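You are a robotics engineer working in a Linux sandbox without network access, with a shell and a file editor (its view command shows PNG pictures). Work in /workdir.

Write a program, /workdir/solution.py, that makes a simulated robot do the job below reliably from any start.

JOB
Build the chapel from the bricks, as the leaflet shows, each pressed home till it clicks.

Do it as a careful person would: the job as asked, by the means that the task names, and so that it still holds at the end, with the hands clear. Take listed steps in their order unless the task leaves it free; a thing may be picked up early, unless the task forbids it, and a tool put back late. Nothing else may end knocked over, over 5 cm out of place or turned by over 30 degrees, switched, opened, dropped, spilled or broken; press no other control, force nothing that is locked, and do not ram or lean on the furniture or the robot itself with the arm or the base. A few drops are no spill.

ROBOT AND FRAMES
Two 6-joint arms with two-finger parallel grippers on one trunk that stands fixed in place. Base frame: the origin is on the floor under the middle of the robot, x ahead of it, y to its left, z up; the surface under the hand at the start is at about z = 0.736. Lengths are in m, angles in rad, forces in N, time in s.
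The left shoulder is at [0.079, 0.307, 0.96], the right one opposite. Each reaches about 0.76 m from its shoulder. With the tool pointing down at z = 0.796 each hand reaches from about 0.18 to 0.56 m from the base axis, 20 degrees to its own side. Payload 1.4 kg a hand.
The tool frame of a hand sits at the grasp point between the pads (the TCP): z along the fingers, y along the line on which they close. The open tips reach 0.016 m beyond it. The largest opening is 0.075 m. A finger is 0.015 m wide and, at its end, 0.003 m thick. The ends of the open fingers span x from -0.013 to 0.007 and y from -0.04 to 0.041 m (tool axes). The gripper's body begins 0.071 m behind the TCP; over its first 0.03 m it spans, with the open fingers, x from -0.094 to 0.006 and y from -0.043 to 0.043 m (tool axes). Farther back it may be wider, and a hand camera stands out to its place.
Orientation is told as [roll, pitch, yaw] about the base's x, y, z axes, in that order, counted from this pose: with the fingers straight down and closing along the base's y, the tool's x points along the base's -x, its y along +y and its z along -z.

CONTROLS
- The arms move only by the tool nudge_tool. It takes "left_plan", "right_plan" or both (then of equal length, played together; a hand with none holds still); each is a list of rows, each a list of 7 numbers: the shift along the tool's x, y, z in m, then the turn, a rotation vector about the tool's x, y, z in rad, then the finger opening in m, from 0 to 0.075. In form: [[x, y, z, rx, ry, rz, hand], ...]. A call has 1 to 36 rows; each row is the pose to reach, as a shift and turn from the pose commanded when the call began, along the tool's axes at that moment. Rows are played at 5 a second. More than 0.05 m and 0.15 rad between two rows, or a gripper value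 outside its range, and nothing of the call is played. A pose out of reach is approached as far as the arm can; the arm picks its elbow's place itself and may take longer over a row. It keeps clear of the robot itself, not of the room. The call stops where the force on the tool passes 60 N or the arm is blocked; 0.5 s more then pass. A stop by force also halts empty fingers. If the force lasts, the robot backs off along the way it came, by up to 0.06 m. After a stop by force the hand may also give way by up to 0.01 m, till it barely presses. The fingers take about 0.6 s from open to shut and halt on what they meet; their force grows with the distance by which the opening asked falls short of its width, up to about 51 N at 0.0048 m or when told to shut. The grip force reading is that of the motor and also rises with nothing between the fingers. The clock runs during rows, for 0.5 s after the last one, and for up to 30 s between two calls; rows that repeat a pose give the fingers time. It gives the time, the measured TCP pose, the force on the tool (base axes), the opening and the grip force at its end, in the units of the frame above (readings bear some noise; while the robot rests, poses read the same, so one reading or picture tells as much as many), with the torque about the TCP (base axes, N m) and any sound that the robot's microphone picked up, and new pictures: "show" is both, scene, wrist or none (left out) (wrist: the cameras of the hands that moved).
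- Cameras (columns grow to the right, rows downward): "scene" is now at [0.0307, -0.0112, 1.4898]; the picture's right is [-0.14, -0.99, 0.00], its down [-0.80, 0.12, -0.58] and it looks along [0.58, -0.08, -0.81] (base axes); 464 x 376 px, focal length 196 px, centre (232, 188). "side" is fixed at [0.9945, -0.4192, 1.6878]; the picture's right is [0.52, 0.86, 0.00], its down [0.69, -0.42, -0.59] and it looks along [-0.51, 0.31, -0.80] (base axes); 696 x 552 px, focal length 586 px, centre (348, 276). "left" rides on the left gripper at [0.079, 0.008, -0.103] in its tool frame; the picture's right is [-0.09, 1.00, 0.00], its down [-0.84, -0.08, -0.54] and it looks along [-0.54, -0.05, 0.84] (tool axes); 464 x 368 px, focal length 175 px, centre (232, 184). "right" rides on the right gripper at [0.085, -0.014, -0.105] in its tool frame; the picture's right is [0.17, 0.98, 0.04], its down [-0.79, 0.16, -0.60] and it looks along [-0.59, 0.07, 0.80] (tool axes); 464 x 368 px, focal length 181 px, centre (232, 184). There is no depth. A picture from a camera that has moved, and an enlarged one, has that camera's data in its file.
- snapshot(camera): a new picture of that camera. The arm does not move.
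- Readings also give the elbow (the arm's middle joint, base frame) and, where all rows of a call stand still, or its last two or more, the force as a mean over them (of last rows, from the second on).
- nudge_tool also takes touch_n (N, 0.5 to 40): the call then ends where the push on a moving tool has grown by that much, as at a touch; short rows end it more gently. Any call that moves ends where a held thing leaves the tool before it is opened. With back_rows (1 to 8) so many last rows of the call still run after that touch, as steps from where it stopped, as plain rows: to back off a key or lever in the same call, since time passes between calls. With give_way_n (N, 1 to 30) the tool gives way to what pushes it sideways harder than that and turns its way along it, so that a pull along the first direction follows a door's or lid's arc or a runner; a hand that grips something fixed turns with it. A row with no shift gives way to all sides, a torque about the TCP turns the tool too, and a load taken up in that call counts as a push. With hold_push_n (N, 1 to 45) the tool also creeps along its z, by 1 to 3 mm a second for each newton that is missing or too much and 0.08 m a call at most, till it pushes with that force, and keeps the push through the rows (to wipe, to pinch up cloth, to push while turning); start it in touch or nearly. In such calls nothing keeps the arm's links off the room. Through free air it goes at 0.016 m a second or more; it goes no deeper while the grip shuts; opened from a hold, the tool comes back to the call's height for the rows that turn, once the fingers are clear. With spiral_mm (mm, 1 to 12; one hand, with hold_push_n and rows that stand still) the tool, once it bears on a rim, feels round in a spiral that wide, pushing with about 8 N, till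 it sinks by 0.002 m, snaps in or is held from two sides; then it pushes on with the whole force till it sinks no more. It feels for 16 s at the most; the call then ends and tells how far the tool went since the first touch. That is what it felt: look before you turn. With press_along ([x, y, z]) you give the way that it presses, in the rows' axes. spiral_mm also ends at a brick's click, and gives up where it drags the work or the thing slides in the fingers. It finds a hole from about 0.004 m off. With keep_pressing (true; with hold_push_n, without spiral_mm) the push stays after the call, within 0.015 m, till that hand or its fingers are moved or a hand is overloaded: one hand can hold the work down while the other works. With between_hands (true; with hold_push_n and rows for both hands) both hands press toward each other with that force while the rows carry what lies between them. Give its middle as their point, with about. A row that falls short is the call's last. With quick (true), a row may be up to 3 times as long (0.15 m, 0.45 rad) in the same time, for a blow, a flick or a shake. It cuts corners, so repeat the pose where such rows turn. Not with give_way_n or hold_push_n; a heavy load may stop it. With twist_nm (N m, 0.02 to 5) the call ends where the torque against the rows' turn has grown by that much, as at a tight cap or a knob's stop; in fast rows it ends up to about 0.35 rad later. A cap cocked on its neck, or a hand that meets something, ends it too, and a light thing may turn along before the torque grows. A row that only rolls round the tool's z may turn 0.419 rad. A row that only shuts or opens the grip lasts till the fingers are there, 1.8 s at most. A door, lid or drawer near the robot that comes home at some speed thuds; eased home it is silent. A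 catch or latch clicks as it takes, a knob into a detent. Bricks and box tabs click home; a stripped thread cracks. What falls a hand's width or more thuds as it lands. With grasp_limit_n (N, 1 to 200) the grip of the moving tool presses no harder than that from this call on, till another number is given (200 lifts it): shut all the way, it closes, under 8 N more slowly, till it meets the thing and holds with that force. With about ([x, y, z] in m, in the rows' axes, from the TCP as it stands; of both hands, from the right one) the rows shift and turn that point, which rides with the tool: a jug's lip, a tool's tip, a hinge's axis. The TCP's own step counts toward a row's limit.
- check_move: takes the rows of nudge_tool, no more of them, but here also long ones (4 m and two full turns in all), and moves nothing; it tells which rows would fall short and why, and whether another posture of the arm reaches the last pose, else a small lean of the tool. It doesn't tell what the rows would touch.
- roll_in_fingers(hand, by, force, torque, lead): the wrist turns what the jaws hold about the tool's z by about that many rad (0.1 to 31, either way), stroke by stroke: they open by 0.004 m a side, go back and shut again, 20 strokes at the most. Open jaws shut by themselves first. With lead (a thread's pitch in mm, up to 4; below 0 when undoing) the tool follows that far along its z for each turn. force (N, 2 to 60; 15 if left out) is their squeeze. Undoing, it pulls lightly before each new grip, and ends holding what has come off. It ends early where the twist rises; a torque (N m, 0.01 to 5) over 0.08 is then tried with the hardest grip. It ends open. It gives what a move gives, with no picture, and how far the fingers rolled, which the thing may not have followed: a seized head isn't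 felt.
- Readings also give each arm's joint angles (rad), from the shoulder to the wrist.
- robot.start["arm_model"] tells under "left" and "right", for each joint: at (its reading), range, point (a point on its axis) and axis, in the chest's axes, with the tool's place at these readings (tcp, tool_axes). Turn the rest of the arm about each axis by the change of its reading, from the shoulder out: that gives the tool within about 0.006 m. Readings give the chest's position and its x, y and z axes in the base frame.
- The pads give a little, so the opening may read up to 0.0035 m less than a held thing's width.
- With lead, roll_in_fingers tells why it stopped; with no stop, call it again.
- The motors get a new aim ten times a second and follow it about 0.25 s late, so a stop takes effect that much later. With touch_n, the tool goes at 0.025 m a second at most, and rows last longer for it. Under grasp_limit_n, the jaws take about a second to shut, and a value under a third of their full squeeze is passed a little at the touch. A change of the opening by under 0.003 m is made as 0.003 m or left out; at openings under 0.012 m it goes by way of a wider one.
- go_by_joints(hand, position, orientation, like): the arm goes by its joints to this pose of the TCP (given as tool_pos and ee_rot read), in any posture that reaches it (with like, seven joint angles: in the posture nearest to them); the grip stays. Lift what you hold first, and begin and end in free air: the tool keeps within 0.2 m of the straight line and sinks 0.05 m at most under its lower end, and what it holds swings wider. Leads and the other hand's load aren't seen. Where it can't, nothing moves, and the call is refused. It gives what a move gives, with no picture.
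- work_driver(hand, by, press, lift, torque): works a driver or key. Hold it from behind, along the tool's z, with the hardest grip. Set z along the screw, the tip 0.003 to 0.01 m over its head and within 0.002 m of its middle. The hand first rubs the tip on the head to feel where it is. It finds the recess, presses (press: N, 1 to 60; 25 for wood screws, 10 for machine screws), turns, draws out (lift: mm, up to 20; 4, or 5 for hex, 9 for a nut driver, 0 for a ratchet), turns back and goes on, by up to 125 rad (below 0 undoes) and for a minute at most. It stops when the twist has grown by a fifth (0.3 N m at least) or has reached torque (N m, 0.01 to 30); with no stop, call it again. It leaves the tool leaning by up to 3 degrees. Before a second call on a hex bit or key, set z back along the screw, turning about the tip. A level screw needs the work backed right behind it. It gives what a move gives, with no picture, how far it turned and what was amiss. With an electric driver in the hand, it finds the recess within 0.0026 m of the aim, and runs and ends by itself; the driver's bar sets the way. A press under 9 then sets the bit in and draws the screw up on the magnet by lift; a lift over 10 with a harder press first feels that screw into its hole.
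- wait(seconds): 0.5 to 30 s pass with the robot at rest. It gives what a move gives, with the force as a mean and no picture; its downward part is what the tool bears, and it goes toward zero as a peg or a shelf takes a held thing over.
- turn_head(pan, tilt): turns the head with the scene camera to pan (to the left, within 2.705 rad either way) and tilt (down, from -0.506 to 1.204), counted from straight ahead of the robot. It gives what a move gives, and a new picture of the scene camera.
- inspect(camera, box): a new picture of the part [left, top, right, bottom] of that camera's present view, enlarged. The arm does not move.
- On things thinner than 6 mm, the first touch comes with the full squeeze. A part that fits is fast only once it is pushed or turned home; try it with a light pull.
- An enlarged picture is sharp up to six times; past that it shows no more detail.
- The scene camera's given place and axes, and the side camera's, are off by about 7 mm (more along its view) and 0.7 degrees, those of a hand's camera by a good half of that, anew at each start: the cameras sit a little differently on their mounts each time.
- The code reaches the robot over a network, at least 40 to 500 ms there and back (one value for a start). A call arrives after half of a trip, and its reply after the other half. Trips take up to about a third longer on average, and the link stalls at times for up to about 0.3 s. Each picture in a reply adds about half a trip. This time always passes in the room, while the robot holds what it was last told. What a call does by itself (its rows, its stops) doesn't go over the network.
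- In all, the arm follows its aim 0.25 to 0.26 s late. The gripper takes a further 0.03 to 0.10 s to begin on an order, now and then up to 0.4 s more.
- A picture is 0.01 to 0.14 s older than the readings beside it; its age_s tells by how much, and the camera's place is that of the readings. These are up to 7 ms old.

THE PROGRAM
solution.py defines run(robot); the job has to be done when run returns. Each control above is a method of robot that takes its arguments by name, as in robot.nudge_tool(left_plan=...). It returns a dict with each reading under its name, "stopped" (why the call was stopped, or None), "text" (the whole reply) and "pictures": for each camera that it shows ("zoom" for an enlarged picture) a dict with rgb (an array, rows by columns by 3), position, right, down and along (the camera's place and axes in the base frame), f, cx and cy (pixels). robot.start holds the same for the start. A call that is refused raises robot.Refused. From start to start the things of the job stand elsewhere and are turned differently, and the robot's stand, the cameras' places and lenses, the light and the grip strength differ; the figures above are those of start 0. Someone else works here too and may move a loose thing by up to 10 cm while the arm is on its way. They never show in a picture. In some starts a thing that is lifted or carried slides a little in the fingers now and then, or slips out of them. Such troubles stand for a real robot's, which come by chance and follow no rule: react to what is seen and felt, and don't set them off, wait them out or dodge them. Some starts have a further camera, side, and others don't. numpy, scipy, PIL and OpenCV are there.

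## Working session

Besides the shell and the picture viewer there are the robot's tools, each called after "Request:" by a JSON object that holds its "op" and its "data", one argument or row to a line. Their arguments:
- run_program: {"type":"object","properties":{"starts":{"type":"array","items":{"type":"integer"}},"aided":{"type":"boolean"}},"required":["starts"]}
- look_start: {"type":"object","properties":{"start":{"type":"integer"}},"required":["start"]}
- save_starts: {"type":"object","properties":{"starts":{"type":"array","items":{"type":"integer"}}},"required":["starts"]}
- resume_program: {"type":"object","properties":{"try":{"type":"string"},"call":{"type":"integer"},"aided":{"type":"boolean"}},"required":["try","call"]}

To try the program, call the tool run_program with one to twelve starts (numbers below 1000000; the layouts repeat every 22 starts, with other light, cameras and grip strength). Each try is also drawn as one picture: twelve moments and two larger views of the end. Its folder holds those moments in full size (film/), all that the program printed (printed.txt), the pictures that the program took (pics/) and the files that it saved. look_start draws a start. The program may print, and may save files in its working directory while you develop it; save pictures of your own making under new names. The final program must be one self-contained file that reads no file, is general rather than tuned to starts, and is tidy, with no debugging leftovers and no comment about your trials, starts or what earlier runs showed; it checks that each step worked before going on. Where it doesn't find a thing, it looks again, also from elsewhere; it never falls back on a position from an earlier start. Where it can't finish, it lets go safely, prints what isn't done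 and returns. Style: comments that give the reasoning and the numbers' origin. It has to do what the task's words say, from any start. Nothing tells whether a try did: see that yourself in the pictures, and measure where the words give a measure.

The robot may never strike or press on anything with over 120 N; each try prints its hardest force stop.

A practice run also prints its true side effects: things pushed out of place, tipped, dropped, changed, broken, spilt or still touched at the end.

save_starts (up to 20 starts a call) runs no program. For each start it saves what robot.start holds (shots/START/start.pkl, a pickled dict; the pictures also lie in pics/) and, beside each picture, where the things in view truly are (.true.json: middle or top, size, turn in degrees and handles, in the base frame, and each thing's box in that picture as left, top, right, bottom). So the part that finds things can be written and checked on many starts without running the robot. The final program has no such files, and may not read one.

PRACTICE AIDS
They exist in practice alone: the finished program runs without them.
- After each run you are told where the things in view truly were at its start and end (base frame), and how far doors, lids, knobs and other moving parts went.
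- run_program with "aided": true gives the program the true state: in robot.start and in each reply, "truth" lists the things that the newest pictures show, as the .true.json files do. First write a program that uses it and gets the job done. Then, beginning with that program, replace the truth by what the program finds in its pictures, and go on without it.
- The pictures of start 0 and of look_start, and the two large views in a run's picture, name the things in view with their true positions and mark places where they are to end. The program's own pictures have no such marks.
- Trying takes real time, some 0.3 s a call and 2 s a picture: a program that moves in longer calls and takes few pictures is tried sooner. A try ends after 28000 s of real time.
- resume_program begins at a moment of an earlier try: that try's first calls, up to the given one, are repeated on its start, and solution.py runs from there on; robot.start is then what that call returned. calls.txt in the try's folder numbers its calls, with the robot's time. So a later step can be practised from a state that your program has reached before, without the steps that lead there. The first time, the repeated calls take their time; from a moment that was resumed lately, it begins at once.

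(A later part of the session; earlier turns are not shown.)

```bash
cd /workdir; cat src/g_fit.py src/h_build.py
```

```text
# ---------------------------------------------------------------- fitting a piece on its studs

class Fitting:
    """Sets the held piece on the studs of its place and presses it home.

    The studs only take a piece that is within a third of a millimetre, the arm lands it within
    about one, and a piece that is slid over the studs drags the light base plate along. So the
    piece is set down lightly, measured, lifted and set down anew, till it sinks onto the studs.
    """

    TRIES = 60
    TRY_FORCE = 8        # sinks a piece that has found its studs by half their height or more
    LIFT = 0.01          # between tries; the piece then stays below the top of a neighbour
    SPREAD = (0.005, 0.005, 0.005, 0.03, 0.03, 0.05)
    PITCH_JOINTS = np.array([0, 1, 1, 1, 0, 0], bool)

    def __init__(self, hand, slot):
        self.hand, self.room, self.slot, self.shape = hand, hand.room, slot, hand.piece.shape
        self.place = self.room.plate.frame @ slot
        self.parts = [(shape, inverse(slot) @ frame) for shape, frame in chapel_parts(self.room.built)]
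        self.beside = [(shape, frame) for shape, frame in self.parts[1:] if abs(frame[2, 3]) < 0.001]
        # The side on which the piece will touch a neighbour, in the place's axes.
        self.toward = np.zeros(3)
        for way in ((1, 0, 0), (-1, 0, 0), (0, 1, 0), (0, -1, 0)):
            nudged = footprint(self.shape, pose(np.multiply(way, 0.002)))
            if any(overlap(nudged, footprint(*part)) > 1e-5 for part in self.beside):
                self.toward += way
        self.offset = None   # the piece's pose, as seen from its place
        self.slant = None    # the line of sight to the piece, per unit of descent
        self.quality = 0       # of the last fit of the chapel
        self.rests = [STUD_HEIGHT]   # the heights measured while the piece rested on top of the studs
        self.clicks = hand.clicks

    def clicked(self):
        return self.hand.clicks > self.clicks

    def measure(self, wide=False, pressed=False):
        """Measures the piece and the chapel in one picture, so that the camera's errors cancel.

        Pressed, the links bend by more than the readings tell, but the piece stays where it was on the studs.
        """
        hand = self.hand
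        view = hand.look((apply(hand.camera @ hand.held, self.shape.middle) + self.place[:3, 3]) / 2, 0.1 if wide else 0.047)
        guess = hand.held @ inverse(self.offset) if pressed else inverse(hand.camera) @ self.place
        if not wide:
            hand.see_held(view, [(shape, guess @ frame, 0.001) for shape, frame in self.beside])
        blinds = hand.blinds() + [(self.shape, hand.held, 0.001)]
        if wide:
            seen, quality = locate_on_studs(view, self.parts, guess, 0.014, self.SPREAD, blinds,
                                            turns=(-0.1, -0.05, 0, 0.05, 0.1), lifts=(-0.005, 0, 0.005))
        else:
            seen, quality = locate(view, self.parts, guess, 0.005, self.SPREAD, blinds=blinds, keep=2,
                                   lifts=(0, 0.003) if pressed else (0,))
            # A close picture may match one stud off; a wide one shows the plate's outline as well.
            if quality < self.quality - 0.08 or norm((inverse(guess) @ seen)[:2, 3]) > 0.005:
                return self.measure(True, pressed)
        self.quality = quality
        self.note = f'q {hand.qh:.2f} {quality:.2f} moved {six(inverse(guess) @ seen)[[0, 1, 5]]}'  #D
        shot(view, 'fit', (hand.parts_of(hand.piece), hand.held, hand.blinds()), (self.parts, seen, blinds))  #D
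        if quality < 0.6:
            raise Mishap('the chapel is not where it was seen')
        self.place, self.offset = hand.camera @ seen, inverse(seen) @ hand.held
        self.slant = apply(hand.held, self.shape.middle) @ seen[:3, :3]
        self.slant /= -self.slant[2]
        self.room.plate.frame = levelled(self.place) @ inverse(self.slot)
        return seen

    def hover(self):
        """Brings the piece over its place, 5 mm off from a neighbour."""
        hand, expected = self.hand, levelled(self.place)
        hand.travel(hand.bringing(expected @ pose(UP * HOVER_HEIGHT - 0.005 * self.toward)))
        hand.see_held()
        seen = self.measure(wide=True)
        log('  hover', six(self.offset), self.note, 'tilt', np.degrees(turn_of(self.place @ inverse(levelled(self.place))))[:2])  #D
        if norm(self.place[:3, 3] - expected[:3, 3]) > 0.02:
            raise Mishap('the base plate has been moved')
        expected[2, 3] = TABLE + self.slot[2, 3]
        hand.learn(seen, expected, (0.008, 0.008, 0.002, 0.008, 0.008, 0.05))
        self.place = hand.camera @ seen

    def rates(self):
        """How the piece shifts and turns, in its place's axes, per joint."""
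        hand = self.hand
        axes = chain(hand.side, hand.joints + hand.error[:6])[1]
        rates = jacobian(axes, (hand.camera @ hand.held)[:3, 3] - hand.error[6:])
        return np.vstack([self.place[:3, :3].T @ rates[:3], self.place[:3, :3].T @ rates[3:]])

    def correction(self, miss, joints):
        """The turns of these joints that best undo a miss, and what is left of it, in what the studs allow."""
        allowed = np.array([0.00025, 0.00025, 0.00025, 0.02, 0.02, 0.0004 / self.shape.radius])
        rates = self.rates() * joints / allowed[:, None]
        turns = np.linalg.lstsq(rates, -miss / allowed, rcond=None)[0]
        return turns, norm(rates @ turns + miss / allowed)

    def pushing(self, joints, force):
        """Aims that press the piece straight down with force. The big joints' friction is added."""
        lead = self.hand.pushing(-force * self.place[:3, 2], self.place[:3, 3], joints)
        return joints + lead + self.hand.lag(np.sign(lead)) * (0, 1, 1, 0, 0, 0)

    def peck(self, landing, moving, height):
        """Lifts the piece and sets it down at the joint angles landing.

        Joints that are not in moving keep their aims in the middle of their play, so friction holds them.
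        The others take a run-up, always the same way, which leads toward the neighbour if there is one.
        """
        hand = self.hand
        tool, toward = hand.tool_at(landing), self.place[:3, :3] @ self.toward
        outward = flat(0, 0, 0, landing[0] + hand.error[0])[:3, 0]
        back = height * self.place[:3, 2] - 0.003 * outward * (outward @ toward)
        drop = (landing - hand.joints_for(shifted(tool, back))) * self.PITCH_JOINTS
        sideways = moving & ~self.PITCH_JOINTS
        run = np.where(self.toward @ self.rates()[:3] < 0, -1, 1) * hand.RUN_UP * sideways
        drop_lag, run_lag = hand.lag(np.sign(drop)), hand.lag(np.sign(run))
        raised = landing - drop + hand.lag(-np.sign(drop))
        aims = [np.where(self.PITCH_JOINTS, raised, hand.joints)] * (1 if sideways.any() else 2)
        if sideways.any():
            aims += [raised - run + hand.lag(-np.sign(run))] * 2 + [raised - run * share + run_lag for share in (0.6, 0.3)]
        aims += [landing - drop * share + drop_lag - run * rest + run_lag
                 for share, rest in ((1, 0.1), (0.75, 0), (0.5, 0), (0.25, 0))]
        # Aiming 3 mm too deep keeps all joints running, and the path straight, till the piece touches.
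        aims += [landing + drop * share * 0.003 / height + drop_lag for share in (0, 1)]
        aims += [aims[-1] + hand.pushing(-self.TRY_FORCE * self.place[:3, 2], self.place[:3, 3], landing)] * 2
        hand.play(aims)
        hand.check()

    def sinking(self):
        """How high the piece is if it is on its studs, and how far it then is to the side of them.

        A picture tells directions to 0.05 mm here but distances only to about 1 mm, so the measured
        place is slid along the line of sight.
        """
        along = self.offset[:2, 3] @ self.slant[:2] / (self.slant[:2] @ self.slant[:2])
        place = self.offset[:3, 3] - along * self.slant
        return place[2], norm(place[:2])

    def on_studs(self):
        """Whether the piece is in line with its studs, and its height fits that better than resting on their tops."""
        height, aside = self.sinking()
        sunk = np.median(self.rests) - self.offset[2, 3]
        return aside < 0.0007 and -0.001 < height < STUD_HEIGHT - 0.0007 and sunk > (STUD_HEIGHT - height) / 2

    def press(self):
        """Presses harder and harder till it clicks, as long as the piece is on its studs and firm in the fingers."""
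        hand, pressed, gripped = self.hand, self.TRY_FORCE, self.hand.held
        for force in (14, 21, 29, 37, PRESS_LIMIT):
            hand.play([self.pushing(hand.joints, newtons) for newtons in ((pressed + force) / 2, force, force)])
            pressed = force
            self.measure(pressed=True)
            log('  press', force, six(self.offset, 2), np.array(self.sinking()) * 1000, self.note, hand.reply[hand.name + '_wrist_force'], hand.clicks - self.clicks, hand.reply['stopped'])  #D
            trace(kind='press', step=self.room.built, arm=hand.name, force=force, offset=self.offset, slant=self.slant, clicks=hand.clicks - self.clicks)  #D
            if self.clicked() or hand.reply['stopped'] or not self.on_studs() or norm((hand.held - gripped)[:3, 3]) > 0.003:
                break
        hand.play([self.pushing(hand.joints, pressed * share) for share in (0.6, 0.3, 0.05)] + [hand.joints])
        self.measure(pressed=True)
        log('  relaxed', six(self.offset, 2), np.array(self.sinking()) * 1000, self.note)  #D

    def seated(self):
        """Whether the studs have taken the piece. They begin to grip it 2.5 mm short of home."""
        return self.clicked() or self.offset is not None and self.on_studs() and self.sinking()[0] < 0.0029

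    def seat(self):
        hand = self.hand
        self.hover()
        trim, counts = np.zeros(6), np.zeros(6)
        miss = np.concatenate([self.offset[:3, 3] - UP * STUD_HEIGHT, turn_of(self.offset)])
        for attempt in range(self.TRIES):
            if not hand.reaches(hand.bringing(self.place @ pose(UP * self.LIFT))):
                raise Mishap('the chapel has shifted out of reach')
            high = miss[2] > 0.005
            if high:   # down past the neighbour first, well clear of it
                moving = np.ones(6, bool)
                self.peck(hand.joints_for(hand.bringing(self.place @ pose(UP * STUD_HEIGHT - 0.004 * self.toward))), moving, 0.027)
            else:
                for joints in ((1, 2, 3), (0, 1, 2, 3), (0, 1, 2, 3, 5), range(6)):
                    moving = np.isin(np.arange(6), joints)
                    turns, left = self.correction(miss, moving)
                    if left < 1:
                        break
                self.peck(hand.joints + turns + trim * moving, moving, self.LIFT)
            self.measure()
            trace(kind='peck', step=self.room.built, arm=hand.name, n=attempt, moving=moving, offset=self.offset, slant=self.slant, out=self.place[:3, :3].T @ hand.outward(self.place[:3, 3]), toward=self.toward, high=high, trim=self.rates() @ (trim * moving), place=self.place, joints=hand.joints, radius=hand.radius(self.place[:3, 3]))  #D
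            log('  peck', attempt, ''.join(str(k + 1) for k in np.flatnonzero(moving)).ljust(6), six(self.offset, 2), np.array(self.sinking()) * 1000, self.note, hand.clicks - self.clicks)  #D
            if self.clicked() or self.on_studs():
                self.press()
                if self.seated():
                    return
            rest = np.median(self.rests)
            resting = abs(self.offset[2, 3] - rest) < 0.0013
            place = self.offset[:3, 3] + self.slant * ((self.offset[2, 3] if resting else rest) - STUD_HEIGHT)
            miss = np.concatenate([place - UP * STUD_HEIGHT, turn_of(self.offset)])
            height, aside = self.sinking()
            if resting and (aside > 0.0007 or height > STUD_HEIGHT):
                self.rests.append(self.offset[2, 3])
            if resting and not high:
                # What the landings miss by, on average, is a fault of the lags and is trimmed away.
                counts += moving
                share = np.maximum(1 / (counts + 1.5), 0.2)
                trim += share * self.correction(miss * (1, 1, 0, moving[4], moving[4], moving[5]), moving)[0]
        raise Mishap(f'the {hand.piece.name} does not go onto its studs')

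    def slide_back(self, site):
        """Each try drags the base plate a little. The hand that still holds the new piece slides it back to site."""
        hand, plate = self.hand, self.room.plate
        tool = levelled(site @ inverse(plate.frame)) @ hand.tool
        tool[2, 3] = hand.tool[2, 3]
        strayed = norm(footprint(BASE, site) - footprint(BASE, plate.frame)).max()
        if 0.012 < strayed < 0.06 and hand.reaches(tool) and not self.room.in_the_way(site, 0.004):
            log('  slide back', strayed * 1000)  #D
            hand.follow([hand.joints_for(tool)], pace=0.02)
            plate.frame = levelled(hand.camera @ hand.held) @ inverse(self.slot)

    def push_on_top(self, piece):
        """Presses on the piece with the shut fingertips: for a fit that takes more than their grip can pass on."""
        hand = self.hand
        hand.grip(0, 3)
        for along in (0, 0.5, -0.5):
            point = np.array([along * min(self.shape.half[0], 2 * self.shape.half[1]) + 0.008 * self.shape.sloped, 0, self.shape.top])
            tool = shifted(hand.grasp.hand, point - apply(hand.grasp.hand, TIP))
            hand.settle_on(piece, tool, 0.002, (-0.005, 0.003))
            self.place = piece.frame @ pose(point)
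            for force in (8, 21, 29, 37, PRESS_LIMIT, PRESS_LIMIT + 6):
                hand.play([self.pushing(hand.joints, newtons) for newtons in (force - 6, force - 3, force, force)])
                log('  top', force, hand.reply[hand.name + '_wrist_force'], self.clicked(), apply(inverse(piece.frame) @ hand.tool, TIP) * 1000); shot(hand.look(self.place[:3, 3], .05), 'top')  #D
                if self.clicked() or hand.reply['stopped']:
                    break
            hand.play([self.pushing(hand.joints, force * share) for share in (0.6, 0.3, 0.05)] + [hand.joints])
            hand.rise()
            if self.clicked():
                return


# ---------------------------------------------------------------- the job

class Builder:
    def __init__(self, robot):
        self.robot, self.room = robot, Room()
        self.hands = self.room.arms = [Hand(robot, name, self.room) for name in SIDES]
        self.head_error = None   # how far the head camera's picture of the room has to be raised
        self.site = None         # where the chapel is to be built
        self.settled = False     # whether the base plate has got there
        self.unclicked = []      # pieces that are on their studs but were not heard to click

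    def only(self, hand):
        """The hand, with the other one out of its way."""
        for other in self.hands:
            if other is not hand:
                other.park()
        return hand

    def overview(self):
        """Eight enlarged pictures from the head, joined into one with a focal length of 1000 pixels."""
        whole = self.robot.turn_head(pan=0, tilt=0.95)['pictures']['scene']
        middle, scale = np.array([whole['cx'], whole['cy']] * 2), whole['f'] / 1000
        boxes = [middle + scale * np.array([u - 232, v - 188, u + 232, v + 188]) for v in (-55, 313) for u in (-684, -228, 228, 684)]
        return mosaic([self.robot.inspect(camera='scene', box=box.tolist())['pictures']['zoom'] for box in boxes])

    def survey(self):
        room = self.room
        self.only(None)
        picture = self.overview()
        camera, parts = View(picture).frame, chapel_parts(room.built)
        plate = Overview(picture, shifted(camera, UP * (self.head_error or 0)), TABLE).base_plate(parts)
        if plate is None:
            raise Mishap('the base plate is not in sight')
        if self.head_error is None:
            self.head_error = TABLE - plate[2, 3]
        room.plate = room.plate or Piece(BASE, 'green', None)
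        room.plate.frame, room.plate.surveyed = flat(*plate[:2, 3], TABLE, yaw_of(plate)), True
        if room.built == 0 and room.plate.frame[1, 0] > 0:   # either long side may be the front; it is to face the robot
            room.plate.frame = room.plate.frame @ flat(0, 0, 0, np.pi)
        known = [(shape, room.plate.frame @ slot) for shape, slot in parts]
        overview = Overview(picture, shifted(camera, UP * self.head_error), TABLE)
        room.outline, room.leaflet = overview.outline, overview.leaflet(known)
        stock = [step[:2] for step in CHAPEL[room.built:]] + list(SPARES)
        for hand in self.hands:
            if hand.piece and hand.piece is not room.plate:
                stock.remove((hand.piece.shape, hand.piece.colour))
        room.loose = sorted(named(overview.loose_pieces(known), stock), key=lambda piece: norm(piece.frame[:3, 3] - plate[:3, 3]))
        log('survey', len(room.loose), 'of', len(stock), 'plate', six(room.plate.frame), 'head', self.head_error * 1000); keep(picture, 'survey')  #D

    def get_bearings(self):
        """Surveys the table and fits both arms to that. It counts only if the base plate lay still meanwhile."""
        for hand in self.hands:
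            hand.jump(hand.joints_for(hand.home))
        self.survey()
        for _ in range(4):
            before, troubles = self.room.plate.frame, []
            for hand in self.hands:
                hand.forget()
                try:
                    self.only(hand).get_bearings()
                except Mishap as trouble:
                    troubles.append(trouble)
            self.survey()
            if not troubles and norm(before[:3, 3] - self.room.plate.frame[:3, 3]) < 0.005:
                return
        raise Mishap('the hands\' cameras do not agree with the head\'s')

    def carry(self, piece, hand, grasp, frame):
        if self.only(hand).take(piece, grasp):
            hand.set_down(frame)
            return True
        return False

    def settle_plate(self):
        """One move toward having the base plate where all of the chapel is within reach."""
        room = self.room
        self.site = room.choose_site() if self.site is None else self.site
        if self.site is None:
            raise Mishap('there is no room to build within reach')
        log('site', six(self.site))  #D
        if np.allclose(self.site, room.plate.frame):
            self.settled = True
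            return
        for piece in room.in_the_way(self.site):
            plan = room.detour(piece, self.site)
            if plan is None:
                raise Mishap(f'the {piece.name} cannot be moved out of the way')
            self.carry(piece, *plan)
            return
        plan = room.plate_carry(self.site)
        if plan is None:
            raise Mishap('the base plate cannot be taken')
        if self.carry(room.plate, *plan):
            self.survey()
            self.settled = room.suits(room.plate.frame)

    def add_piece(self, piece):
        room = self.room
        ways = room.direct(piece.frame, CHAPEL[room.built], room.plate.frame, room.boxes([piece]))
        _, hand, grasp, slot = min(ways, key=lambda way: way[0])
        if self.only(hand).take(piece, grasp):
            self.fit(hand, piece, slot)

    def fit(self, hand, piece, slot):
        room, fitting = self.room, Fitting(hand, slot)
        try:
            fitting.seat()
        except Mishap:
            if not fitting.seated():   # a piece that the studs have taken must not be lifted: the chapel would come along
                raise
        room.loose.remove(piece)
        room.built += 1
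        if fitting.clicked() and hand.piece and piece.shape.half[1] > PITCH / 2:
            fitting.slide_back(self.site)
        piece.frame = levelled(hand.camera @ hand.held)
        hand.release(hand.grasp.width + (0.003 if piece.shape is TILE else 0.014))
        if not fitting.clicked():
            fitting.push_on_top(piece)
        if not fitting.clicked():
            self.unclicked.append(piece)
        log('BUILT', room.built, piece.name, 't', hand.reply['t'], 'clicked', fitting.clicked())  #D

    def next_move(self):
        room = self.room
        if not self.settled:
            return self.settle_plate()
        site, queue = room.plate.frame, room.queue()
        if queue[0] is None:
            raise Mishap(f'no {CHAPEL[room.built].colour} {CHAPEL[room.built].shape.name} is in sight')
        # Pieces that lie awkwardly are fetched first, while the chapel is still low and no obstacle.
        awkward = [piece for piece in queue if piece and not room.is_handy(piece, site)]
        for piece in awkward:
            plan = room.detour(piece, site)
            if plan:
                return self.carry(piece, *plan)
        for piece in awkward:
            plan = None if any(room.holds(piece, piece.frame, room.boxes([piece]))) else room.rake(piece)
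            if plan:
                return self.only(plan[0]).rake(piece, *plan[1:])
        if queue[0] in awkward:
            self.settled = False
            raise Mishap(f'the {queue[0].name} is out of reach')
        return self.add_piece(queue[0])

    def recover(self):
        """After a mishap: lifts the hands clear, looks at the table and puts down what they hold."""
        for hand in self.hands:
            if hand.tool[2, 3] < hand.home[2, 3] - 0.03:
                hand.rise()
        self.survey()
        self.settled = self.settled and self.room.suits(self.room.plate.frame)
        if not self.settled:
            self.site = None
        elif norm(self.site[:3, 3] - self.room.plate.frame[:3, 3]) > 0.03:
            self.site = self.room.plate.frame
        for hand in self.hands:
            if hand.piece:
                frame = self.room.spot_for(hand)
                if frame is None:
                    raise Mishap(f'there is no room to set down the {hand.piece.name}')
                self.only(hand).set_down(frame)
                self.survey()

    def build(self):
        self.get_bearings()
        mishaps, upset = 0, False
        while self.room.built < len(CHAPEL):
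            try:
                if upset:
                    self.recover()
                upset = False
                self.next_move()
            except Mishap as trouble:
                print(f'Looking again: {trouble}')
                log('MISHAP', trouble); dump(self)  #D
                mishaps, upset = mishaps + 1, True
                if mishaps > 6:
                    raise
        self.only(None)


def run(robot):
    builder = Builder(robot)
    try:
        builder.build()
    except Mishap as trouble:
        print('Stopped:', trouble)
        log('STOP', trouble); dump(builder)  #D
```

```bash
cd /workdir; cat src/e_room.py; cat dev/debug.py dev/show.py dev/ed.py dev/make.py
```

```text
# ---------------------------------------------------------------- keeping clear of things

# Plans are made in the head camera's picture of the room, raised or lowered till the table is this high.
# How each arm truly stands to that picture, its height included, it learns from its own camera.
TABLE = 0.74


class Boxes:
    """Obstacles, each given as the pose of its middle and its half sizes."""

    def __init__(self, boxes):
        backs = np.array([inverse(frame)[:3] for frame, _ in boxes])
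        self.turns, self.shifts = backs[:, :, :3].transpose(0, 2, 1), backs[:, None, :, 3]
        self.halves = np.array([half for _, half in boxes])[:, None]

    def gap(self, balls):
        """The narrowest gap to any of the balls, which are rows of middle and radius."""
        beyond = np.abs(balls[:, :3] @ self.turns + self.shifts) - self.halves
        return (norm(np.maximum(beyond, 0)) + np.minimum(beyond.max(axis=2), 0) - balls[:, 3]).min()


def box_of(shape, frame, wider=0):
    return frame @ pose(UP * shape.top / 2), (*shape.half + wider, shape.top / 2)


def carried(frame, balls):
    return np.column_stack([apply(frame, balls[:, :3]), balls[:, 3]])


def underside(shape):
    """Points all over a shape's underside, as balls of no size."""
    x, y = (np.linspace(-half, half, int(half / 0.008) + 2) for half in shape.half)
    return np.array([(u, v, 0, 0) for u in x for v in y])


# The beam that carries the arms, and the arms' feet, as far out as check_move keeps the hand from them.
ROBOT_BODY = Boxes([(pose((0, 0, 0.75)), (0.156, 0.46, 0.105))]
                   + [(pose((SHOULDER[0], side * SHOULDER[1], 0.9)), (0.05, 0.05, 0.1)) for side in (-1, 1)])
# Balls that cover a finger (y counted from its pad) and the gripper's body; in tool axes, in mm.
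FINGER_BALLS = np.array([(2, 1.5, 13, 4), (1, 3, 1, 5), (-11, 2, 1, 5), (0, 4, -13, 6), (-18, 3, -13, 6),
                         (-3, 8, -30, 10), (-26, 6, -30, 10), (-8, 13, -52, 14), (-38, 11, -52, 14),
                         (-74, 10, -64, 16)]) / 1000
GRIPPER_BALLS = np.array([(-72, -22, -86, 24), (-72, 22, -86, 24), (-16, -22, -86, 24), (-16, 22, -86, 24),
                          (-44, 0, -115, 36), (-44, 0, -165, 42), (20, 0, -130, 12), (55, 0, -125, 12)]) / 1000


def hand_balls(arm, opening):
    """The fingers, the gripper and its camera, whose housing lies 2 cm behind the lens; in tool axes."""
    finger = FINGER_BALLS + (0, opening / 2, 0, 0)
    return np.vstack([finger, finger * (1, -1, 1, 1), GRIPPER_BALLS, (*apply(arm.mount, (0, 0, -0.02)), 0.019)])


def clearance(arm, joints, hand, boxes):
    """How clear the arm is, at these joint angles, of the boxes and of the robot's own body."""
    tool, axes = chain(arm.side, joints + arm.error[:6])
    elbow, pitch, wrist = (axes[joint][0] for joint in (2, 3, 4))
    links = [wrist + 0.05 * axes[4][1], wrist - 0.05 * axes[4][1]] + [pitch + (elbow - pitch) * k / 4 for k in range(4)]
    balls = np.vstack([carried(tool, hand), np.column_stack([links, np.full(6, 0.04)])])
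    # The robot guards its body by the readings, not by where the hand truly is.
    own = ROBOT_BODY.gap(carried(chain(arm.side, joints)[0], hand)) - 0.006
    return min(boxes.gap(balls + (*arm.error[6:], 0)), own)


def fits(arm, tool, opening, boxes, margin=0.006, spare=0.004):
    return arm.reaches(tool, spare) and clearance(arm, arm.joints_for(tool), hand_balls(arm, opening), boxes) > margin


def find_route(arm, goal, hand, boxes):
    """Joint angles that lead up, across and down to goal; as low and short as is clear. Or None."""
    ends = (arm.tool, goal)
    lowest = [(carried(end, hand)[:, 2] - hand[:, 3]).min() - TABLE for end in ends]
    first, last = arm.joints, arm.joints_for(goal)
    # Under way the hand strays up to a centimetre from its path; at the ends it may be closer to things.
    at_ends = [min(clearance(arm, joints, hand, boxes) - 0.003, 0.012) for joints in (first, last)]
    for height, pull in sorted(product(np.arange(0.02, 0.27, 0.02), (0, 0.07, 0.14)), key=sum):
        corners = [arm.joints_near(shifted(end, UP * max(height - low, 0)), pull) for end, low in zip(ends, lowest)]
        legs = ((corners[0], corners[1], 0.016), (first, corners[0], at_ends[0]), (last, corners[1], at_ends[1]))
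        if all(clearance(arm, a + (b - a) * share, hand, boxes) > margin for a, b, margin in legs
               for share in np.linspace(1, 0, 2 + int(np.abs(b - a).max() / 0.04))):
            return corners + [last]
    return None


# ---------------------------------------------------------------- how to hold things

# hand is the tool's pose in the piece's frame; width is what the fingers shut on, opening what they come with.
Grasp = namedtuple('Grasp', 'hand width opening lean')
LOOK_HEIGHT = 0.04     # from this far above a grasp the open fingers clear the loose bricks
HOVER_HEIGHT = 0.034   # a brick held this far above its place clears the studs of its neighbour
PRESS_LIMIT = 46       # the task gives 38 N as the most that a push fit takes; the friction eats some
# Leaning the hand outward lengthens the reach; standing it up keeps its camera off the robot's body.
CARRY_LEANS = (UPRIGHT, *np.radians([25, 0, 33, -12, 40, 45, 50]))
SWINGS = np.radians([0, 40, -40, 80, -80])


def hand_pose(tip, heading, lean=UPRIGHT, twist=0):
    """The tool's pose with the fingertips at tip, leaning toward heading, the way its camera looks."""
    return (flat(*tip, heading) @ pose(turn=(0, -lean, 0)) @ pose(turn=(0, 0, twist))
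            @ pose(turn=FINGERS_DOWN) @ pose(-TIP))


def grasps_of(shape, lean=UPRIGHT, crosswise=False):
    """The ways to hold a piece by its long sides; with crosswise, by its ends too."""
    grasps = []
    for quarter in range(4):
        length, width = shape.half[::-1] if quarter % 2 else shape.half
        if width <= length or crosswise:
            # The pads bear about 2 mm beyond the fingertips. The tips stay above the studs beside the piece's place.
            middle = np.array([0, 0, 0.009 if shape.height > THIN else 0.0022])
            if shape.sloped:   # held nearer to its high end, or, by its ends, as low as a tile
                middle = (0, 0, 0.0022) if quarter % 2 else (0.003, 0, 0.007)
            reach = -0.002 if lean < 0.7 else min(0.010 - length, 0.0)   # at full stretch, take the near end
            hand = flat(*middle, quarter * np.pi / 2) @ hand_pose((reach, 0, 0), 0, lean)
            grasps.append(Grasp(hand, 2 * width, min(2 * width + 0.02, WIDEST), lean))
    return grasps


def chapel_grasps(built, lean):
    """The ways to hold the base plate with so many pieces on it."""
    if built > 1:   # by the topmost piece, as near to the middle as that reaches
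        shape, _, slot = CHAPEL[built - 1]
        inward = np.clip(inverse(slot)[0, 3], 0.01 - shape.half[0], shape.half[0] - 0.01)
        return [grasp._replace(hand=slot @ pose((inward, 0, 0)) @ grasp.hand)
                for grasp in grasps_of(shape, lean) if abs(grasp.hand[1, 1]) > 0.5]
    if lean <= 0:   # the fingers' slanted edges would come down on the studs
        return []
    # The plate is too wide for the hand, so it is pinched by two studs that lie diagonally, clear of the tile.
    across = np.sqrt(2) * PITCH
    return [Grasp(flat(0, built * PITCH, THIN, heading) @ hand_pose((-0.0015, 0, 0.0005), 0, lean),
                  across + 2 * STUD_RADIUS, 2 * across - 0.0035, lean) for heading in np.pi / 4 * np.arange(1, 8, 2)]


def facing(arm, grasp, spot, swing):
    """The pose of a piece at spot that has the hand which holds it heading outward, but for swing."""
    heading = np.arctan2(*arm.outward(spot)[1::-1]) + swing
    return flat(*spot, heading - np.arctan2(-grasp.hand[0, 1], grasp.hand[1, 1]))


def can_take(arm, frame, grasp, boxes):
    tool = frame @ grasp.hand
    return all(fits(arm, shifted(tool, UP * lift), grasp.opening, boxes) for lift in (0, LOOK_HEIGHT))


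def can_build(arm, place, grasp):
    """Whether the arm can hover over a place and press on it, with aims that then lie far beneath the tool."""
    tool = place @ grasp.hand
    if not (arm.reaches(tool, 0.01) and arm.reaches(shifted(tool, UP * HOVER_HEIGHT), 0.006)):
        return False
    joints, hand = arm.joints_for(tool), hand_balls(arm, grasp.width + 0.016)
    pressing = joints + arm.pushing(-UP * PRESS_LIMIT, place[:3, 3], joints)
    return all(ROBOT_BODY.gap(carried(chain(arm.side, angles)[0], hand)) > 0.015 for angles in (joints, pressing))


def same_places(step):
    """A step's place on the base plate, in each turn that looks the same."""
    return [step.slot @ flat(0, 0, 0, turn) for turn in np.arange(0, 2 * np.pi - 0.1, step.shape.period)]


# ---------------------------------------------------------------- the table and what to move where

class Piece:
    def __init__(self, shape, colour, frame):
        self.shape, self.colour, self.frame = shape, colour, frame
        self.name = f'{colour} {shape.name}'
        self.surveyed = True   # the pose is the head's, not a hand's


def named(sightings, stock):
    """Pieces from sightings; stock lists the (shape, colour) that should be there, and each is given out once."""
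    misses = np.array([[colour_miss(seen.colour, colour) ** 2 - 30 * seen.quality if seen.shape is shape else 1e6
                        for shape, colour in stock] for seen in sightings]).reshape(-1, len(stock))
    return [Piece(*stock[b], flat(*sightings[a].frame[:2, 3], TABLE, yaw_of(sightings[a].frame))) for a, b in zip(*linear_sum_assignment(misses)) if misses[a, b] < 60]


class Room:
    """What is known of the table, and the plans that follow from it."""

    def __init__(self):
        self.arms = []
        self.outline = None    # the table's corners
        self.leaflet = []      # as a box, if one is seen
        self.plate = None      # the base plate, as a Piece
        self.loose = []
        self.built = 0         # how many of the chapel's pieces are home

    def boxes(self, without=(), site=None, ahead=0):
        """The obstacles; with site and ahead, as they will be so many steps on, with the chapel standing about there."""
        boxes = [box_of(piece.shape, piece.frame) for piece in self.loose if piece not in without]
        if self.plate not in without:
            site = self.plate.frame if site is None else site
            boxes += [box_of(shape, site @ slot, 0.004 * min(ahead, 4)) for shape, slot in chapel_parts(self.built + ahead)]
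        # The table itself is set 12 mm low, as the fingertips have to come right down to it.
        return Boxes(boxes + self.leaflet + [(pose((0.5, 0, TABLE - 0.112)), (1, 1, 0.1))])

    def queue(self):
        """For each step still to do, the loose piece that it will use, or None."""
        pieces = []
        for shape, colour, _ in CHAPEL[self.built:]:
            pieces.append(next((p for p in self.loose if (p.shape, p.colour) == (shape, colour) and p not in pieces), None))
        return pieces

    def direct(self, frame, step, site, boxes):
        """The ways, as (effort, arm, grasp, slot), to take a piece that lies at frame and press it home."""
        for arm, grasp in product(self.arms, grasps_of(step.shape)):
            if arm.radius(frame[:3, 3]) < 0.56 and can_take(arm, frame, grasp, boxes):
                for slot in same_places(step):
                    if can_build(arm, site @ slot, grasp):
                        rolls = [abs(arm.joints_for(at @ grasp.hand)[5]) for at in (frame, site @ slot)]
                        yield 0.3 * rolls[0] + rolls[1] + 5 * arm.radius(site[:3, 3]), arm, grasp, slot

    def at_its_turn(self, piece, site):
        """The step that a piece is for, and the obstacles as they will be then."""
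        queue = self.queue()
        turn = queue.index(piece)
        return CHAPEL[self.built + turn], self.boxes(queue[:turn + 1], site, turn)

    def is_handy(self, piece, site):
        step, boxes = self.at_its_turn(piece, site)
        return any(self.direct(piece.frame, step, site, boxes))

    def holds(self, piece, frame, boxes):
        """The ways, as (arm, grasp), to take a piece that lies at frame just to carry it; the most upright first."""
        arms = sorted(self.arms, key=lambda arm: arm.radius(frame[:3, 3]))
        for lean, arm in product(CARRY_LEANS, arms):
            grasps = chapel_grasps(self.built, lean) if piece is self.plate else grasps_of(piece.shape, lean, True)
            grasps.sort(key=lambda grasp: grasp.width)
            for grasp in grasps + [grasp._replace(opening=grasp.width + 0.01) for grasp in grasps]:
                if arm.radius(frame[:3, 3]) < 0.74 and can_take(arm, frame, grasp, boxes):
                    yield arm, grasp

    def free_spots(self, piece, site):
        """Places on the table with room about them, the best for setting this piece down first."""
        spots = np.array(list(product(np.arange(0.24, 0.58, 0.02), np.arange(-0.64, 0.65, 0.02), [TABLE])))
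        spots = spots[[cv2.pointPolygonTest(self.outline, (x, y), True) > 0.08 for x, y, _ in spots]]
        room = np.min([norm(spots - other.frame[:3, 3]) - other.shape.radius for other in self.loose if other is not piece]
                      + [off_plate(frame, spots) - 0.01 for frame in (site, self.plate.frame)], axis=0) - piece.shape.radius
        radius = np.min([arm.radius(spots) for arm in self.arms], axis=0)
        cost = (norm(spots - piece.frame[:3, 3]) + 5 * np.maximum(0.05 - room, 0)
                + 2 * np.maximum(0.17 - norm(spots - site[:3, 3]), 0) + 2 * np.maximum(np.abs(radius - 0.38) - 0.07, 0))
        return spots[[k for k in np.argsort(cost) if room[k] > 0.022 and 0.24 < radius[k] < 0.51]]

    def detour(self, piece, site):
        """(arm, grasp, pose) that carries a piece to where it is handy for building; None if there is none."""
        now = self.boxes([piece])
        step, then = self.at_its_turn(piece, site)
        holds = list(islice(self.holds(piece, piece.frame, now), 5))
        builders = [arm for arm in self.arms if any(can_build(arm, site @ slot, grasp) for slot in same_places(step)
                                                    for grasp in grasps_of(step.shape))]
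        spots = [spot for spot in self.free_spots(piece, site) if any(arm.radius(spot) < 0.51 for arm in builders)]
        for spot, (arm, grasp), swing in product(spots[:60], holds, SWINGS):
            frame = facing(arm, grasp, spot, swing)
            # The piece will not come down just there, so the spot has to serve a little off as well.
            if can_take(arm, frame, grasp, now) and all(any(self.direct(frame @ off, step, site, then)) for off in ASTRAY):
                return arm, grasp, frame
        return None

    def strokes(self, piece, arm):
        """Straight shifts over the table that bring a piece nearer or into the open; the best first."""
        others = Boxes([box_of(other.shape, other.frame) for other in self.loose + [self.plate] if other is not piece] + self.leaflet)
        points, inward, ranked = carried(piece.frame, underside(piece.shape)), -arm.outward(piece.frame[:3, 3]), []
        for length, bend in product((0.05, 0.08, 0.12), np.radians(np.arange(-120, 121, 20))):
            stroke = length * flat(0, 0, 0, bend)[:3, :3] @ inward
            gaps = [others.gap(points + (*stroke * share, 0)) for share in np.linspace(0, 1, 11)]
            end = piece.frame[:3, 3] + stroke
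            if min(gaps) >= min(gaps[0], 0.012) and gaps[-1] > 0.025 and cv2.pointPolygonTest(self.outline, tuple(end[:2]), True) > 0.06:
                # A narrow brick tips over unless it is drawn lengthwise.
                tipping = abs(stroke @ piece.frame[:3, 1]) * (piece.shape.half[1] < PITCH / 2)
                ranked.append((max(arm.radius(end), 0.6) - min(gaps[-1], 0.05) + 0.2 * length + 0.7 * tipping, stroke))
        return [stroke for _, stroke in sorted(ranked, key=lambda entry: entry[0])]

    def rake(self, piece):
        """(arm, hand, stroke) that draws a piece along with the shut fingertips on its top; None if there is none.

        Leaning by over 50 degrees, the hand would set its camera on the table. Rolled onto its side it
        can lean further, which adds 5 cm to its reach, but it cannot grasp then.
        """
        boxes, shape = self.boxes([piece]), piece.shape
        top = apply(piece.frame, shape.studs.mean(axis=0) if len(shape.studs) else UP * shape.top)
        options = [(arm, stroke) for arm in self.arms if arm.radius(top) < 0.79 for stroke in self.strokes(piece, arm)[:4]]
        # Pressed beyond its middle, the piece is less apt to tip toward the robot.
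        for beyond, (arm, stroke) in product((0.4 * shape.half.min(), 0, -0.005, -0.01), options):
            outward = arm.outward(top)
            for lean, twist, swing in product(np.radians([40, 50, 55, 60, 65]), np.radians([90, -90, 70, -70]), (0.25, -0.2, 0.7)):
                tool = hand_pose(top + beyond * outward, np.arctan2(outward[1], outward[0]) + swing * np.sign(twist), lean, twist)
                shifts = [0.025 * UP] + [stroke * share for share in np.linspace(0, 1, 6)]
                if all(fits(arm, shifted(tool, by), 0, boxes, 0.008, spare=0.002) for by in shifts):
                    return arm, inverse(piece.frame) @ tool, stroke
        return None

    def spot_for(self, arm):
        """Any free pose on the table to which the arm can bring the piece that it holds; None if there is none."""
        boxes = self.boxes([arm.piece])
        for spot, swing in product(self.free_spots(arm.piece, self.plate.frame), SWINGS):
            frame = facing(arm, arm.grasp, spot, swing)
            if can_take(arm, frame, arm.grasp, boxes):
                return frame
        return None

    def in_the_way(self, site, margin=0.016):
        return [piece for piece in self.loose
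                if off_plate(site, np.pad(footprint(piece.shape, piece.frame), ((0, 0), (0, 1)))).min() < margin]

    def suits(self, site, which=any):
        """Whether any, or all, of the arms can do each of the remaining steps with the base plate at site."""
        return all(which(any(can_build(arm, site @ slot, grasp) for slot in same_places(step) for grasp in grasps_of(step.shape))
                         for arm in self.arms) for step in CHAPEL[self.built:][::-1])

    def plate_carry(self, site):
        """(arm, grasp, pose) that carries the base plate to site, once that is cleared. Or None."""
        boxes = self.boxes([self.plate] + self.in_the_way(site))
        ways_round = (site,) if self.built else (site, site @ flat(0, 0, 0, np.pi))
        return next(((arm, grasp, frame) for arm, grasp in self.holds(self.plate, self.plate.frame, boxes)
                     for frame in ways_round if can_take(arm, frame, grasp, boxes)), None)

    def choose_site(self):
        """Where to build: if possible within reach of both arms, so that no piece has to be handed over."""
        here, wanted = self.plate.frame, self.queue()
        # Both arms reach all of a chapel that faces the robot from some 0.31 to 0.39 m ahead.
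        best, ranked = flat(0.345, 0, TABLE, -np.pi / 2), [(0, here)]
        for x, y, turn in product(np.arange(-0.015, 0.1, 0.015), np.arange(-0.3, 0.31, 0.02), np.radians(np.arange(-45, 46, 15))):
            site = shifted(best, (x, y, 0)) @ flat(0, 0, 0, turn + np.pi * (self.built > 0 and here[1, 0] > 0))
            blocking = self.in_the_way(site)
            inside = min(cv2.pointPolygonTest(self.outline, tuple(corner), True) for corner in footprint(BASE, site))
            if inside > 0.02 and all(piece in wanted for piece in blocking):   # spare bricks stay where they are
                ranked.append((1 + len(blocking) + 15 * np.hypot(x, y) + abs(turn), site))
        sites = [site for _, site in sorted(ranked, key=lambda entry: entry[0])]
        drifts = [flat(x, y, 0, 0) for x, y in product((-0.011, 0.011), repeat=2)]   # building drags the plate about
        for which, site in product((all, any), sites[:500]):
            if all(self.suits(drift @ site, which) for drift in drifts) and (site is here or self.plate_carry(site)):
                return site
        return None


# How far from its aim a thing may come to lie when it is set down.
ASTRAY = (flat(0.005, 0.005, 0, 0.06), flat(-0.005, -0.005, 0, -0.06))


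def off_plate(site, points):
    """How far points lie outside the base plate's outline, if it were at site."""
    return (np.abs(apply(inverse(site), points)[:, :2]) - BASE.half).max(axis=1)
import pickle as _pk, time as _tm, os as _os
np.set_printoptions(precision=2, suppress=True, linewidth=200, floatmode='maxprec')
_N=[0]; _T0=_tm.time()
def six(F,d=1): return np.r_[F[:3,3]*1000,np.degrees(turn_of(F))].round(d)
def log(*a):
    with open('trace.txt','a') as f: f.write(f'[{_N[0]:03d}] '+' '.join(f'{x:.2f}' if isinstance(x,(float,np.floating)) else str(x) for x in a)+'\n')
def trace(**k):
    with open('trace.pkl','ab') as f: _pk.dump(k,f)
def keep(pic,tag):
    _N[0]+=1; _pk.dump(pic,open(f'k{_N[0]:03d}_{tag}.pkl','wb'))
def shot(view,tag,*items,bad=True):
    _N[0]+=1
    _pk.dump(dict(f=view.f,centre=view.centre,frame=view.frame,png=cv2.imencode('.png',view.rgb,[cv2.IMWRITE_PNG_COMPRESSION,3])[1],items=[([(s.name,f) for s,f in p],F,[(getattr(s,'name',None) or (1 if s is FINGERS[1] else -1),o,m) for s,o,m in b]) for p,F,b in items]),open(f's{_N[0]:03d}_{tag}.pkl','wb'))
class _Tap:
    def __init__(s,r): s._r=r; s.start=r.start; s.Refused=r.Refused
    def __getattr__(s,n):
        f=getattr(s._r,n)
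        def g(**k):
            try: r=f(**k)
            except s.Refused as e: log('REFUSED',n,e); raise
            x=' | '.join(l for l in r['text'].split('\n') if l and not l.startswith(('t:','left_','right_','chest','head ','right joints','left joints','heard: click')))
            if x and n not in('inspect','turn_head','snapshot'): log('    TEXT',n,x[:400])
            if r.get('truth'): _Tap.truth=r['truth']
            return r
        return g
_run=run
def run(robot):
    try: _run(_Tap(robot))
    except Exception:
        import traceback; log('CRASH',traceback.format_exc()); raise
    finally: log('END real',_tm.time()-_T0,'cpu',_tm.process_time())
def dump(b):
    r=b.room; P=lambda p: p and (p.shape.name,p.colour,p.frame)
    _pk.dump(dict(plate=r.plate and r.plate.frame,outline=r.outline,leaflet=r.leaflet,found=[P(p) for p in r.loose],built=r.built,site=b.site,
        hands=[dict(joints=h.joints,error=h.error,mount=h.mount,width=h.width,held=h.held,grasp=h.grasp and tuple(h.grasp),piece=P(h.piece)) for h in b.hands]),open(f'd{_N[0]:03d}.pkl','wb'))
import sys,glob; sys.path.insert(0,'/workdir/dev')
from lib import *
SHP={s.name:s for s in SMALL_SHAPES+(BASE,)}; SHP.update(FINGERS)
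def load(run,n):
    d=pickle.load(open(glob.glob(f'/workdir/runs/{run}*/s{int(n):03d}_*.pkl')[0],'rb'))
    F=d['frame']; v=View(dict(rgb=cv2.imdecode(d['png'],1),f=d['f'],cx=d['centre'][0]+.5,cy=d['centre'][1]+.5,right=F[:3,0],down=F[:3,1],along=F[:3,2],position=F[:3,3]))
    return v,[([(SHP[s],f) for s,f in p],G,[(SHP[s],o,m) for s,o,m in b]) for p,G,b in d['items']]
def render(run,n,s=1.0,bare=False):
    v,items=load(run,n); img=cv2.resize(v.rgb,None,fx=s,fy=s,interpolation=cv2.INTER_CUBIC)
    for k,(p,G,b) in enumerate(items if not bare else ()):
        back=inverse(G); rows=visible_edges(p,back[:3,3],.0012,[(so,back@o,m) for so,o,m in b]); draw(v,rows,G,img,s,((255,0,255),(255,255,0))[k%2])
    cv2.putText(img,f'{run} {n}',(4,16),0,.5,(255,0,0),1); return img
if __name__=='__main__':
    s=float(sys.argv[1]); ims=[]
    for a in sys.argv[2:]:
        run,ns=a.split(':'); ims+=[render(run,n.rstrip('b'),s,n.endswith('b')) for n in ns.split(',')]
    cols=max(1,int(1400//ims[0].shape[1])); ims+= [0*ims[0]]*(-len(ims)%cols if len(ims)>cols else 0)
    cv2.imwrite('/workdir/tmp/a.png',np.vstack([np.hstack(ims[i:i+cols]) for i in range(0,len(ims),cols)])[...,::-1])
def sub(path,*pairs):
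    p='/workdir/'+path; s=open(p).read()
    for a,b in zip(pairs[::2],pairs[1::2]):
        assert s.count(a)==1,(path,s.count(a),a[:80]); s=s.replace(a,b)
    open(p,'w').write(s)
def between(path,a,b,new):
    """replace from the start of a up to (not including) b"""
    p='/workdir/'+path; s=open(p).read(); assert s.count(a)==1,(path,s.count(a),a); i=s.index(a); j=s.index(b,i+1) if b else len(s)
    open(p,'w').write(s[:i]+new+s[j:])
import glob,sys
src=''.join(open(f).read() for f in sorted(glob.glob('/workdir/src/*.py')))
if sys.argv[1:]==['final']:
    src=''.join(l for l in src.splitlines(True) if not l.rstrip().endswith('#D'))
else:
    src+='\n\n'+open('/workdir/dev/debug.py').read()+''.join(open(f).read() for f in sys.argv[1:])
compile(src,'solution.py','exec'); open('/workdir/solution.py','w').write(src); print(len(src.splitlines()),'lines')
```

```bash
cd /workdir; cat src/b_view.py
```

```text
# ---------------------------------------------------------------- fitting shapes to pictures

def visible_edges(parts, eye, step, blinds=()):
    """The edge samples of parts, a list of (shape, pose), that the eye can see.

    blinds are further (solid, pose, margin) that only hide things. Column 8 numbers the part.
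    """
    blocks = []
    for index, (shape, frame) in enumerate(parts):
        rows = shape.outline(apply(inverse(frame), eye), step)
        rows[:, :3] = apply(frame, rows[:, :3])
        rows[:, 3:6] = rows[:, 3:6] @ frame[:3, :3].T
        blocks.append(np.column_stack([rows, np.full(len(rows), index)]))
    rows = np.vstack(blocks)
    for index, (shape, frame) in enumerate(parts if len(parts) > 1 else ()):
        local, local_eye = apply(inverse(frame), rows[:, :3]), apply(inverse(frame), eye)
        hidden = shape.hides(local_eye, local) | shape.studs_hide(local_eye, local)
        rows = rows[~hidden | (rows[:, 8] == index)]
    for solid, frame, margin in blinds:
        back = inverse(frame)
        rows = rows[~solid.hides(apply(back, eye), apply(back, rows[:, :3]), margin)]
    return rows


def seen_edges(parts, frame, step, blinds=()):
    """As visible_edges, with the parts' pose and the blinds given in the camera's frame."""
    back = inverse(frame)
    return visible_edges(parts, back[:3, 3], step, [(solid, back @ own, margin) for solid, own, margin in blinds])


class View:
    """A picture with its pinhole camera. Poses that its methods take are in the camera's frame."""

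    DIRECTIONS = 16

    def __init__(self, picture):
        self.rgb = picture['rgb']
        self.f = picture['f']
        self.centre = np.array([picture['cx'], picture['cy']]) - 0.5   # pixel centres at whole numbers
        axes = np.column_stack([picture['right'], picture['down'], picture['along']])
        self.frame = pose(picture['position'], Rotation.from_matrix(axes).as_matrix())
        self.size = np.array(self.rgb.shape[1::-1])
        self._slopes = {}

    def project(self, points):
        return self.f * points[..., :2] / np.maximum(points[..., 2:], 1e-3) + self.centre

    def ray(self, pixel):
        plane = (np.asarray(pixel) - self.centre) / self.f
        return np.concatenate([plane, np.ones_like(plane[..., :1])], axis=-1)

    def inside(self, pixels, border=2):
        return ((pixels >= border) & (pixels < self.size - 1 - border)).all(axis=-1)

    def slopes(self, blur):
        """Gradients of the log picture, so that dark bricks' edges count like bright ones'."""
        if blur not in self._slopes:
            smooth = cv2.GaussianBlur(np.log(self.rgb.astype(np.float32) + 30), (0, 0), blur)
            scale = (blur + 0.5) * 2.5 / 8   # a step of 1 then reads as about 1
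            self._slopes[blur] = (cv2.Sobel(smooth, -1, 1, 0, scale=scale), cv2.Sobel(smooth, -1, 0, 1, scale=scale))
        return self._slopes[blur]

    def lay(self, rows, frame):
        """Where edge samples fall in the picture: points, pixels and the edges' unit normals."""
        points = apply(frame, rows[:, :3])
        pixels = self.project(points)
        tangent = self.project(points + 1e-4 * rows[:, 3:6] @ frame[:3, :3].T) - pixels
        tangent /= np.maximum(norm(tangent), 1e-9)[:, None]
        return points, pixels, np.column_stack([-tangent[:, 1], tangent[:, 0]])

    def across(self, pixels, normals, signs, offsets, blur):
        """The contrast across each edge sample at the given offsets along its normal."""
        where = (pixels[:, None] + offsets[:, None] * normals[:, None]).astype(np.float32)
        gx, gy = (cv2.remap(g, where[..., 0], where[..., 1], cv2.INTER_LINEAR) for g in self.slopes(blur))
        nx, ny = normals[:, 0, None, None], normals[:, 1, None, None]
        square, oblique = gx * nx + gy * ny, gy * nx - gx * ny
        contrast = np.where(signs[:, None] == 0, np.sqrt((square ** 2).mean(axis=2)), signs[:, None] * square.mean(axis=2))
        return np.maximum(contrast - 0.7 * np.sqrt((oblique ** 2).mean(axis=2)), 0)

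    def evidence(self, rows, frame, slack=0.0004):
        """For each sample in the picture, from 0 to 1, how clearly an edge runs within slack of it."""
        points, pixels, normals = self.lay(rows, frame)
        reach = max(0.8, slack * self.f / np.median(points[:, 2]))
        signed, either = (saturate(self.across(pixels, normals, signs, np.linspace(-reach, reach, 5), 0.8).max(axis=1))
                          for signs in (rows[:, 6], 0 * rows[:, 6]))
        # In glare a brick's top outshines its studs, so the wrong sign counts too, for less.
        return np.maximum(signed, 0.7 * either), self.inside(pixels)

    def quality(self, rows, frame):
        if len(rows) < 10:
            return 0.0
        seen, inside = self.evidence(rows, frame)
        return float(np.average(seen, weights=rows[:, 7] * inside + 1e-9)) if inside.sum() >= 10 else 0.0

    def support(self, rows, frame):
        """How much of the picture the samples explain, less how much they claim that is not there."""
        seen, inside = self.evidence(rows, frame)
        return ((seen - 0.5) * rows[:, 7] * inside).sum()

    def refine(self, rows, frame, spread, reaches=(0.002, 0.0014, 0.001, 0.0007, 0.0005, 0.0005), prior=None):
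        """Moves the pose till the edge samples lie on the picture's edges (robust least squares).

        spread is how far the pose may be from prior: shifts along and turns about its own axes.
        reaches is how far from each sample an edge is sought, round by round.
        """
        prior = frame if prior is None else prior
        stiffness = np.diag(1 / np.square(spread))
        for reach in reaches:
            points, pixels, normals = self.lay(rows, frame)
            keep = self.inside(pixels)
            if keep.sum() < 10:
                break
            points, pixels, normals, used = points[keep], pixels[keep], normals[keep], rows[keep]
            span = max(1.5, reach * self.f / np.median(points[:, 2]))
            offsets = np.linspace(-span, span, 17)
            contrast = self.across(pixels, normals, used[:, 6], offsets, 0.8 if span < 5 else 1.4)
            peak = (contrast[:, 1:-1] >= contrast[:, :-2]) & (contrast[:, 1:-1] >= contrast[:, 2:])
            merit = peak * np.sqrt(contrast[:, 1:-1]) * np.exp(-0.5 * (offsets[1:-1] / span) ** 2)
            best = merit.argmax(axis=1) + 1
            left, top, right = (contrast[np.arange(len(best)), best + k] for k in (-1, 0, 1))
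            between = np.clip(0.5 * (left - right) / np.minimum(left - 2 * top + right, -1e-6), -0.5, 0.5)
            miss = offsets[best] + between * (offsets[1] - offsets[0])
            weight = used[:, 7] * saturate(top) * (merit.max(axis=1) > 0)
            # how a sample moves along its normal, in pixels, when its point moves
            pull = np.column_stack([normals, -(normals * points[:, :2]).sum(axis=1) / points[:, 2]])
            pull = (pull * (self.f / points[:, 2:])) @ frame[:3, :3]
            jacobian = np.column_stack([pull, np.cross(used[:, :3], pull)])
            away = inverse(prior) @ frame
            away = np.concatenate([away[:3, 3], turn_of(away)])
            step = np.zeros(6)
            for width in (1.0, 0.5, 0.35):
                robust = weight / (1 + ((miss - jacobian @ step) / (width * span)) ** 2) ** 2
                robust = robust / EDGE_NOISE ** 2
                step = np.linalg.solve(jacobian.T @ (jacobian * robust[:, None]) + stiffness,
                                       jacobian.T @ (robust * miss) - stiffness @ away)
            frame = frame @ pose(step[:3], step[3:])
        return frame

    def edge_maps(self, shrink):
        """For the search: per direction, how clearly an edge runs at each pixel of a shrunk picture."""
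        key = ('maps', shrink)
        if key not in self._slopes:
            size = tuple(int(n) for n in self.size // shrink)
            crop = self.rgb[:size[1] * shrink, :size[0] * shrink]
            small = np.log(cv2.resize(crop.astype(np.float32), size, interpolation=cv2.INTER_AREA) + 30)
            small = cv2.GaussianBlur(small, (0, 0), 0.6)
            gx, gy = cv2.Sobel(small, -1, 1, 0, scale=0.34), cv2.Sobel(small, -1, 0, 1, scale=0.34)
            xx, xy, yy, x, y = (g.mean(axis=2) for g in (gx * gx, gx * gy, gy * gy, gx, gy))
            maps = np.zeros((2, self.DIRECTIONS, size[1], size[0]), np.uint8)
            for k in range(self.DIRECTIONS):
                c, s = (float(f(2 * np.pi * k / self.DIRECTIONS)) for f in (np.cos, np.sin))
                square = np.maximum(c * c * xx + 2 * c * s * xy + s * s * yy, 0)
                oblique = 0.7 * np.sqrt(np.maximum(xx + yy - square, 0))
                maps[0, k] = 255 * saturate(np.maximum(np.sqrt(square) - oblique, 0))
                maps[1, k] = 255 * saturate(np.maximum(c * x + s * y - oblique, 0))
            self._slopes[key] = maps.reshape(-1, size[1], size[0])
        return self._slopes[key]

    def slide(self, rows, frame, radius, shrink):
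        """The samples' mean evidence for every shift of up to radius shrunk pixels in the picture."""
        maps = self.edge_maps(shrink)
        _, pixels, normals = self.lay(rows, frame)
        normals = normals * np.where(rows[:, 6] < 0, -1, 1)[:, None]
        layers = np.round(np.arctan2(normals[:, 1], normals[:, 0]) * self.DIRECTIONS / (2 * np.pi)).astype(int)
        layers = layers % self.DIRECTIONS + self.DIRECTIONS * (rows[:, 6] != 0)
        corner = np.round((pixels + 0.5) / shrink - 0.5).astype(int) - radius
        width = 2 * radius + 1
        total = np.zeros((width, width), np.int32)
        height_of, width_of = maps.shape[1:]
        for layer, (u, v) in zip(layers.tolist(), corner.tolist()):
            if 0 <= u <= width_of - width and 0 <= v <= height_of - width:
                total += maps[layer, v:v + width, u:u + width]
            elif -width < u < width_of and -width < v < height_of:
                patch = maps[layer, max(v, 0):v + width, max(u, 0):u + width]
                total[max(-v, 0):max(-v, 0) + patch.shape[0], max(-u, 0):max(-u, 0) + patch.shape[1]] += patch
        return total / (255.0 * len(rows))


EDGE_NOISE = 1.5   # pixels; more than one sample's scatter, since neighbours err together


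def saturate(contrast):
    """0 for grain (about 0.03 in the log picture), near 1 for any clear edge."""
    return contrast ** 2 / (contrast ** 2 + 0.07 ** 2)
```

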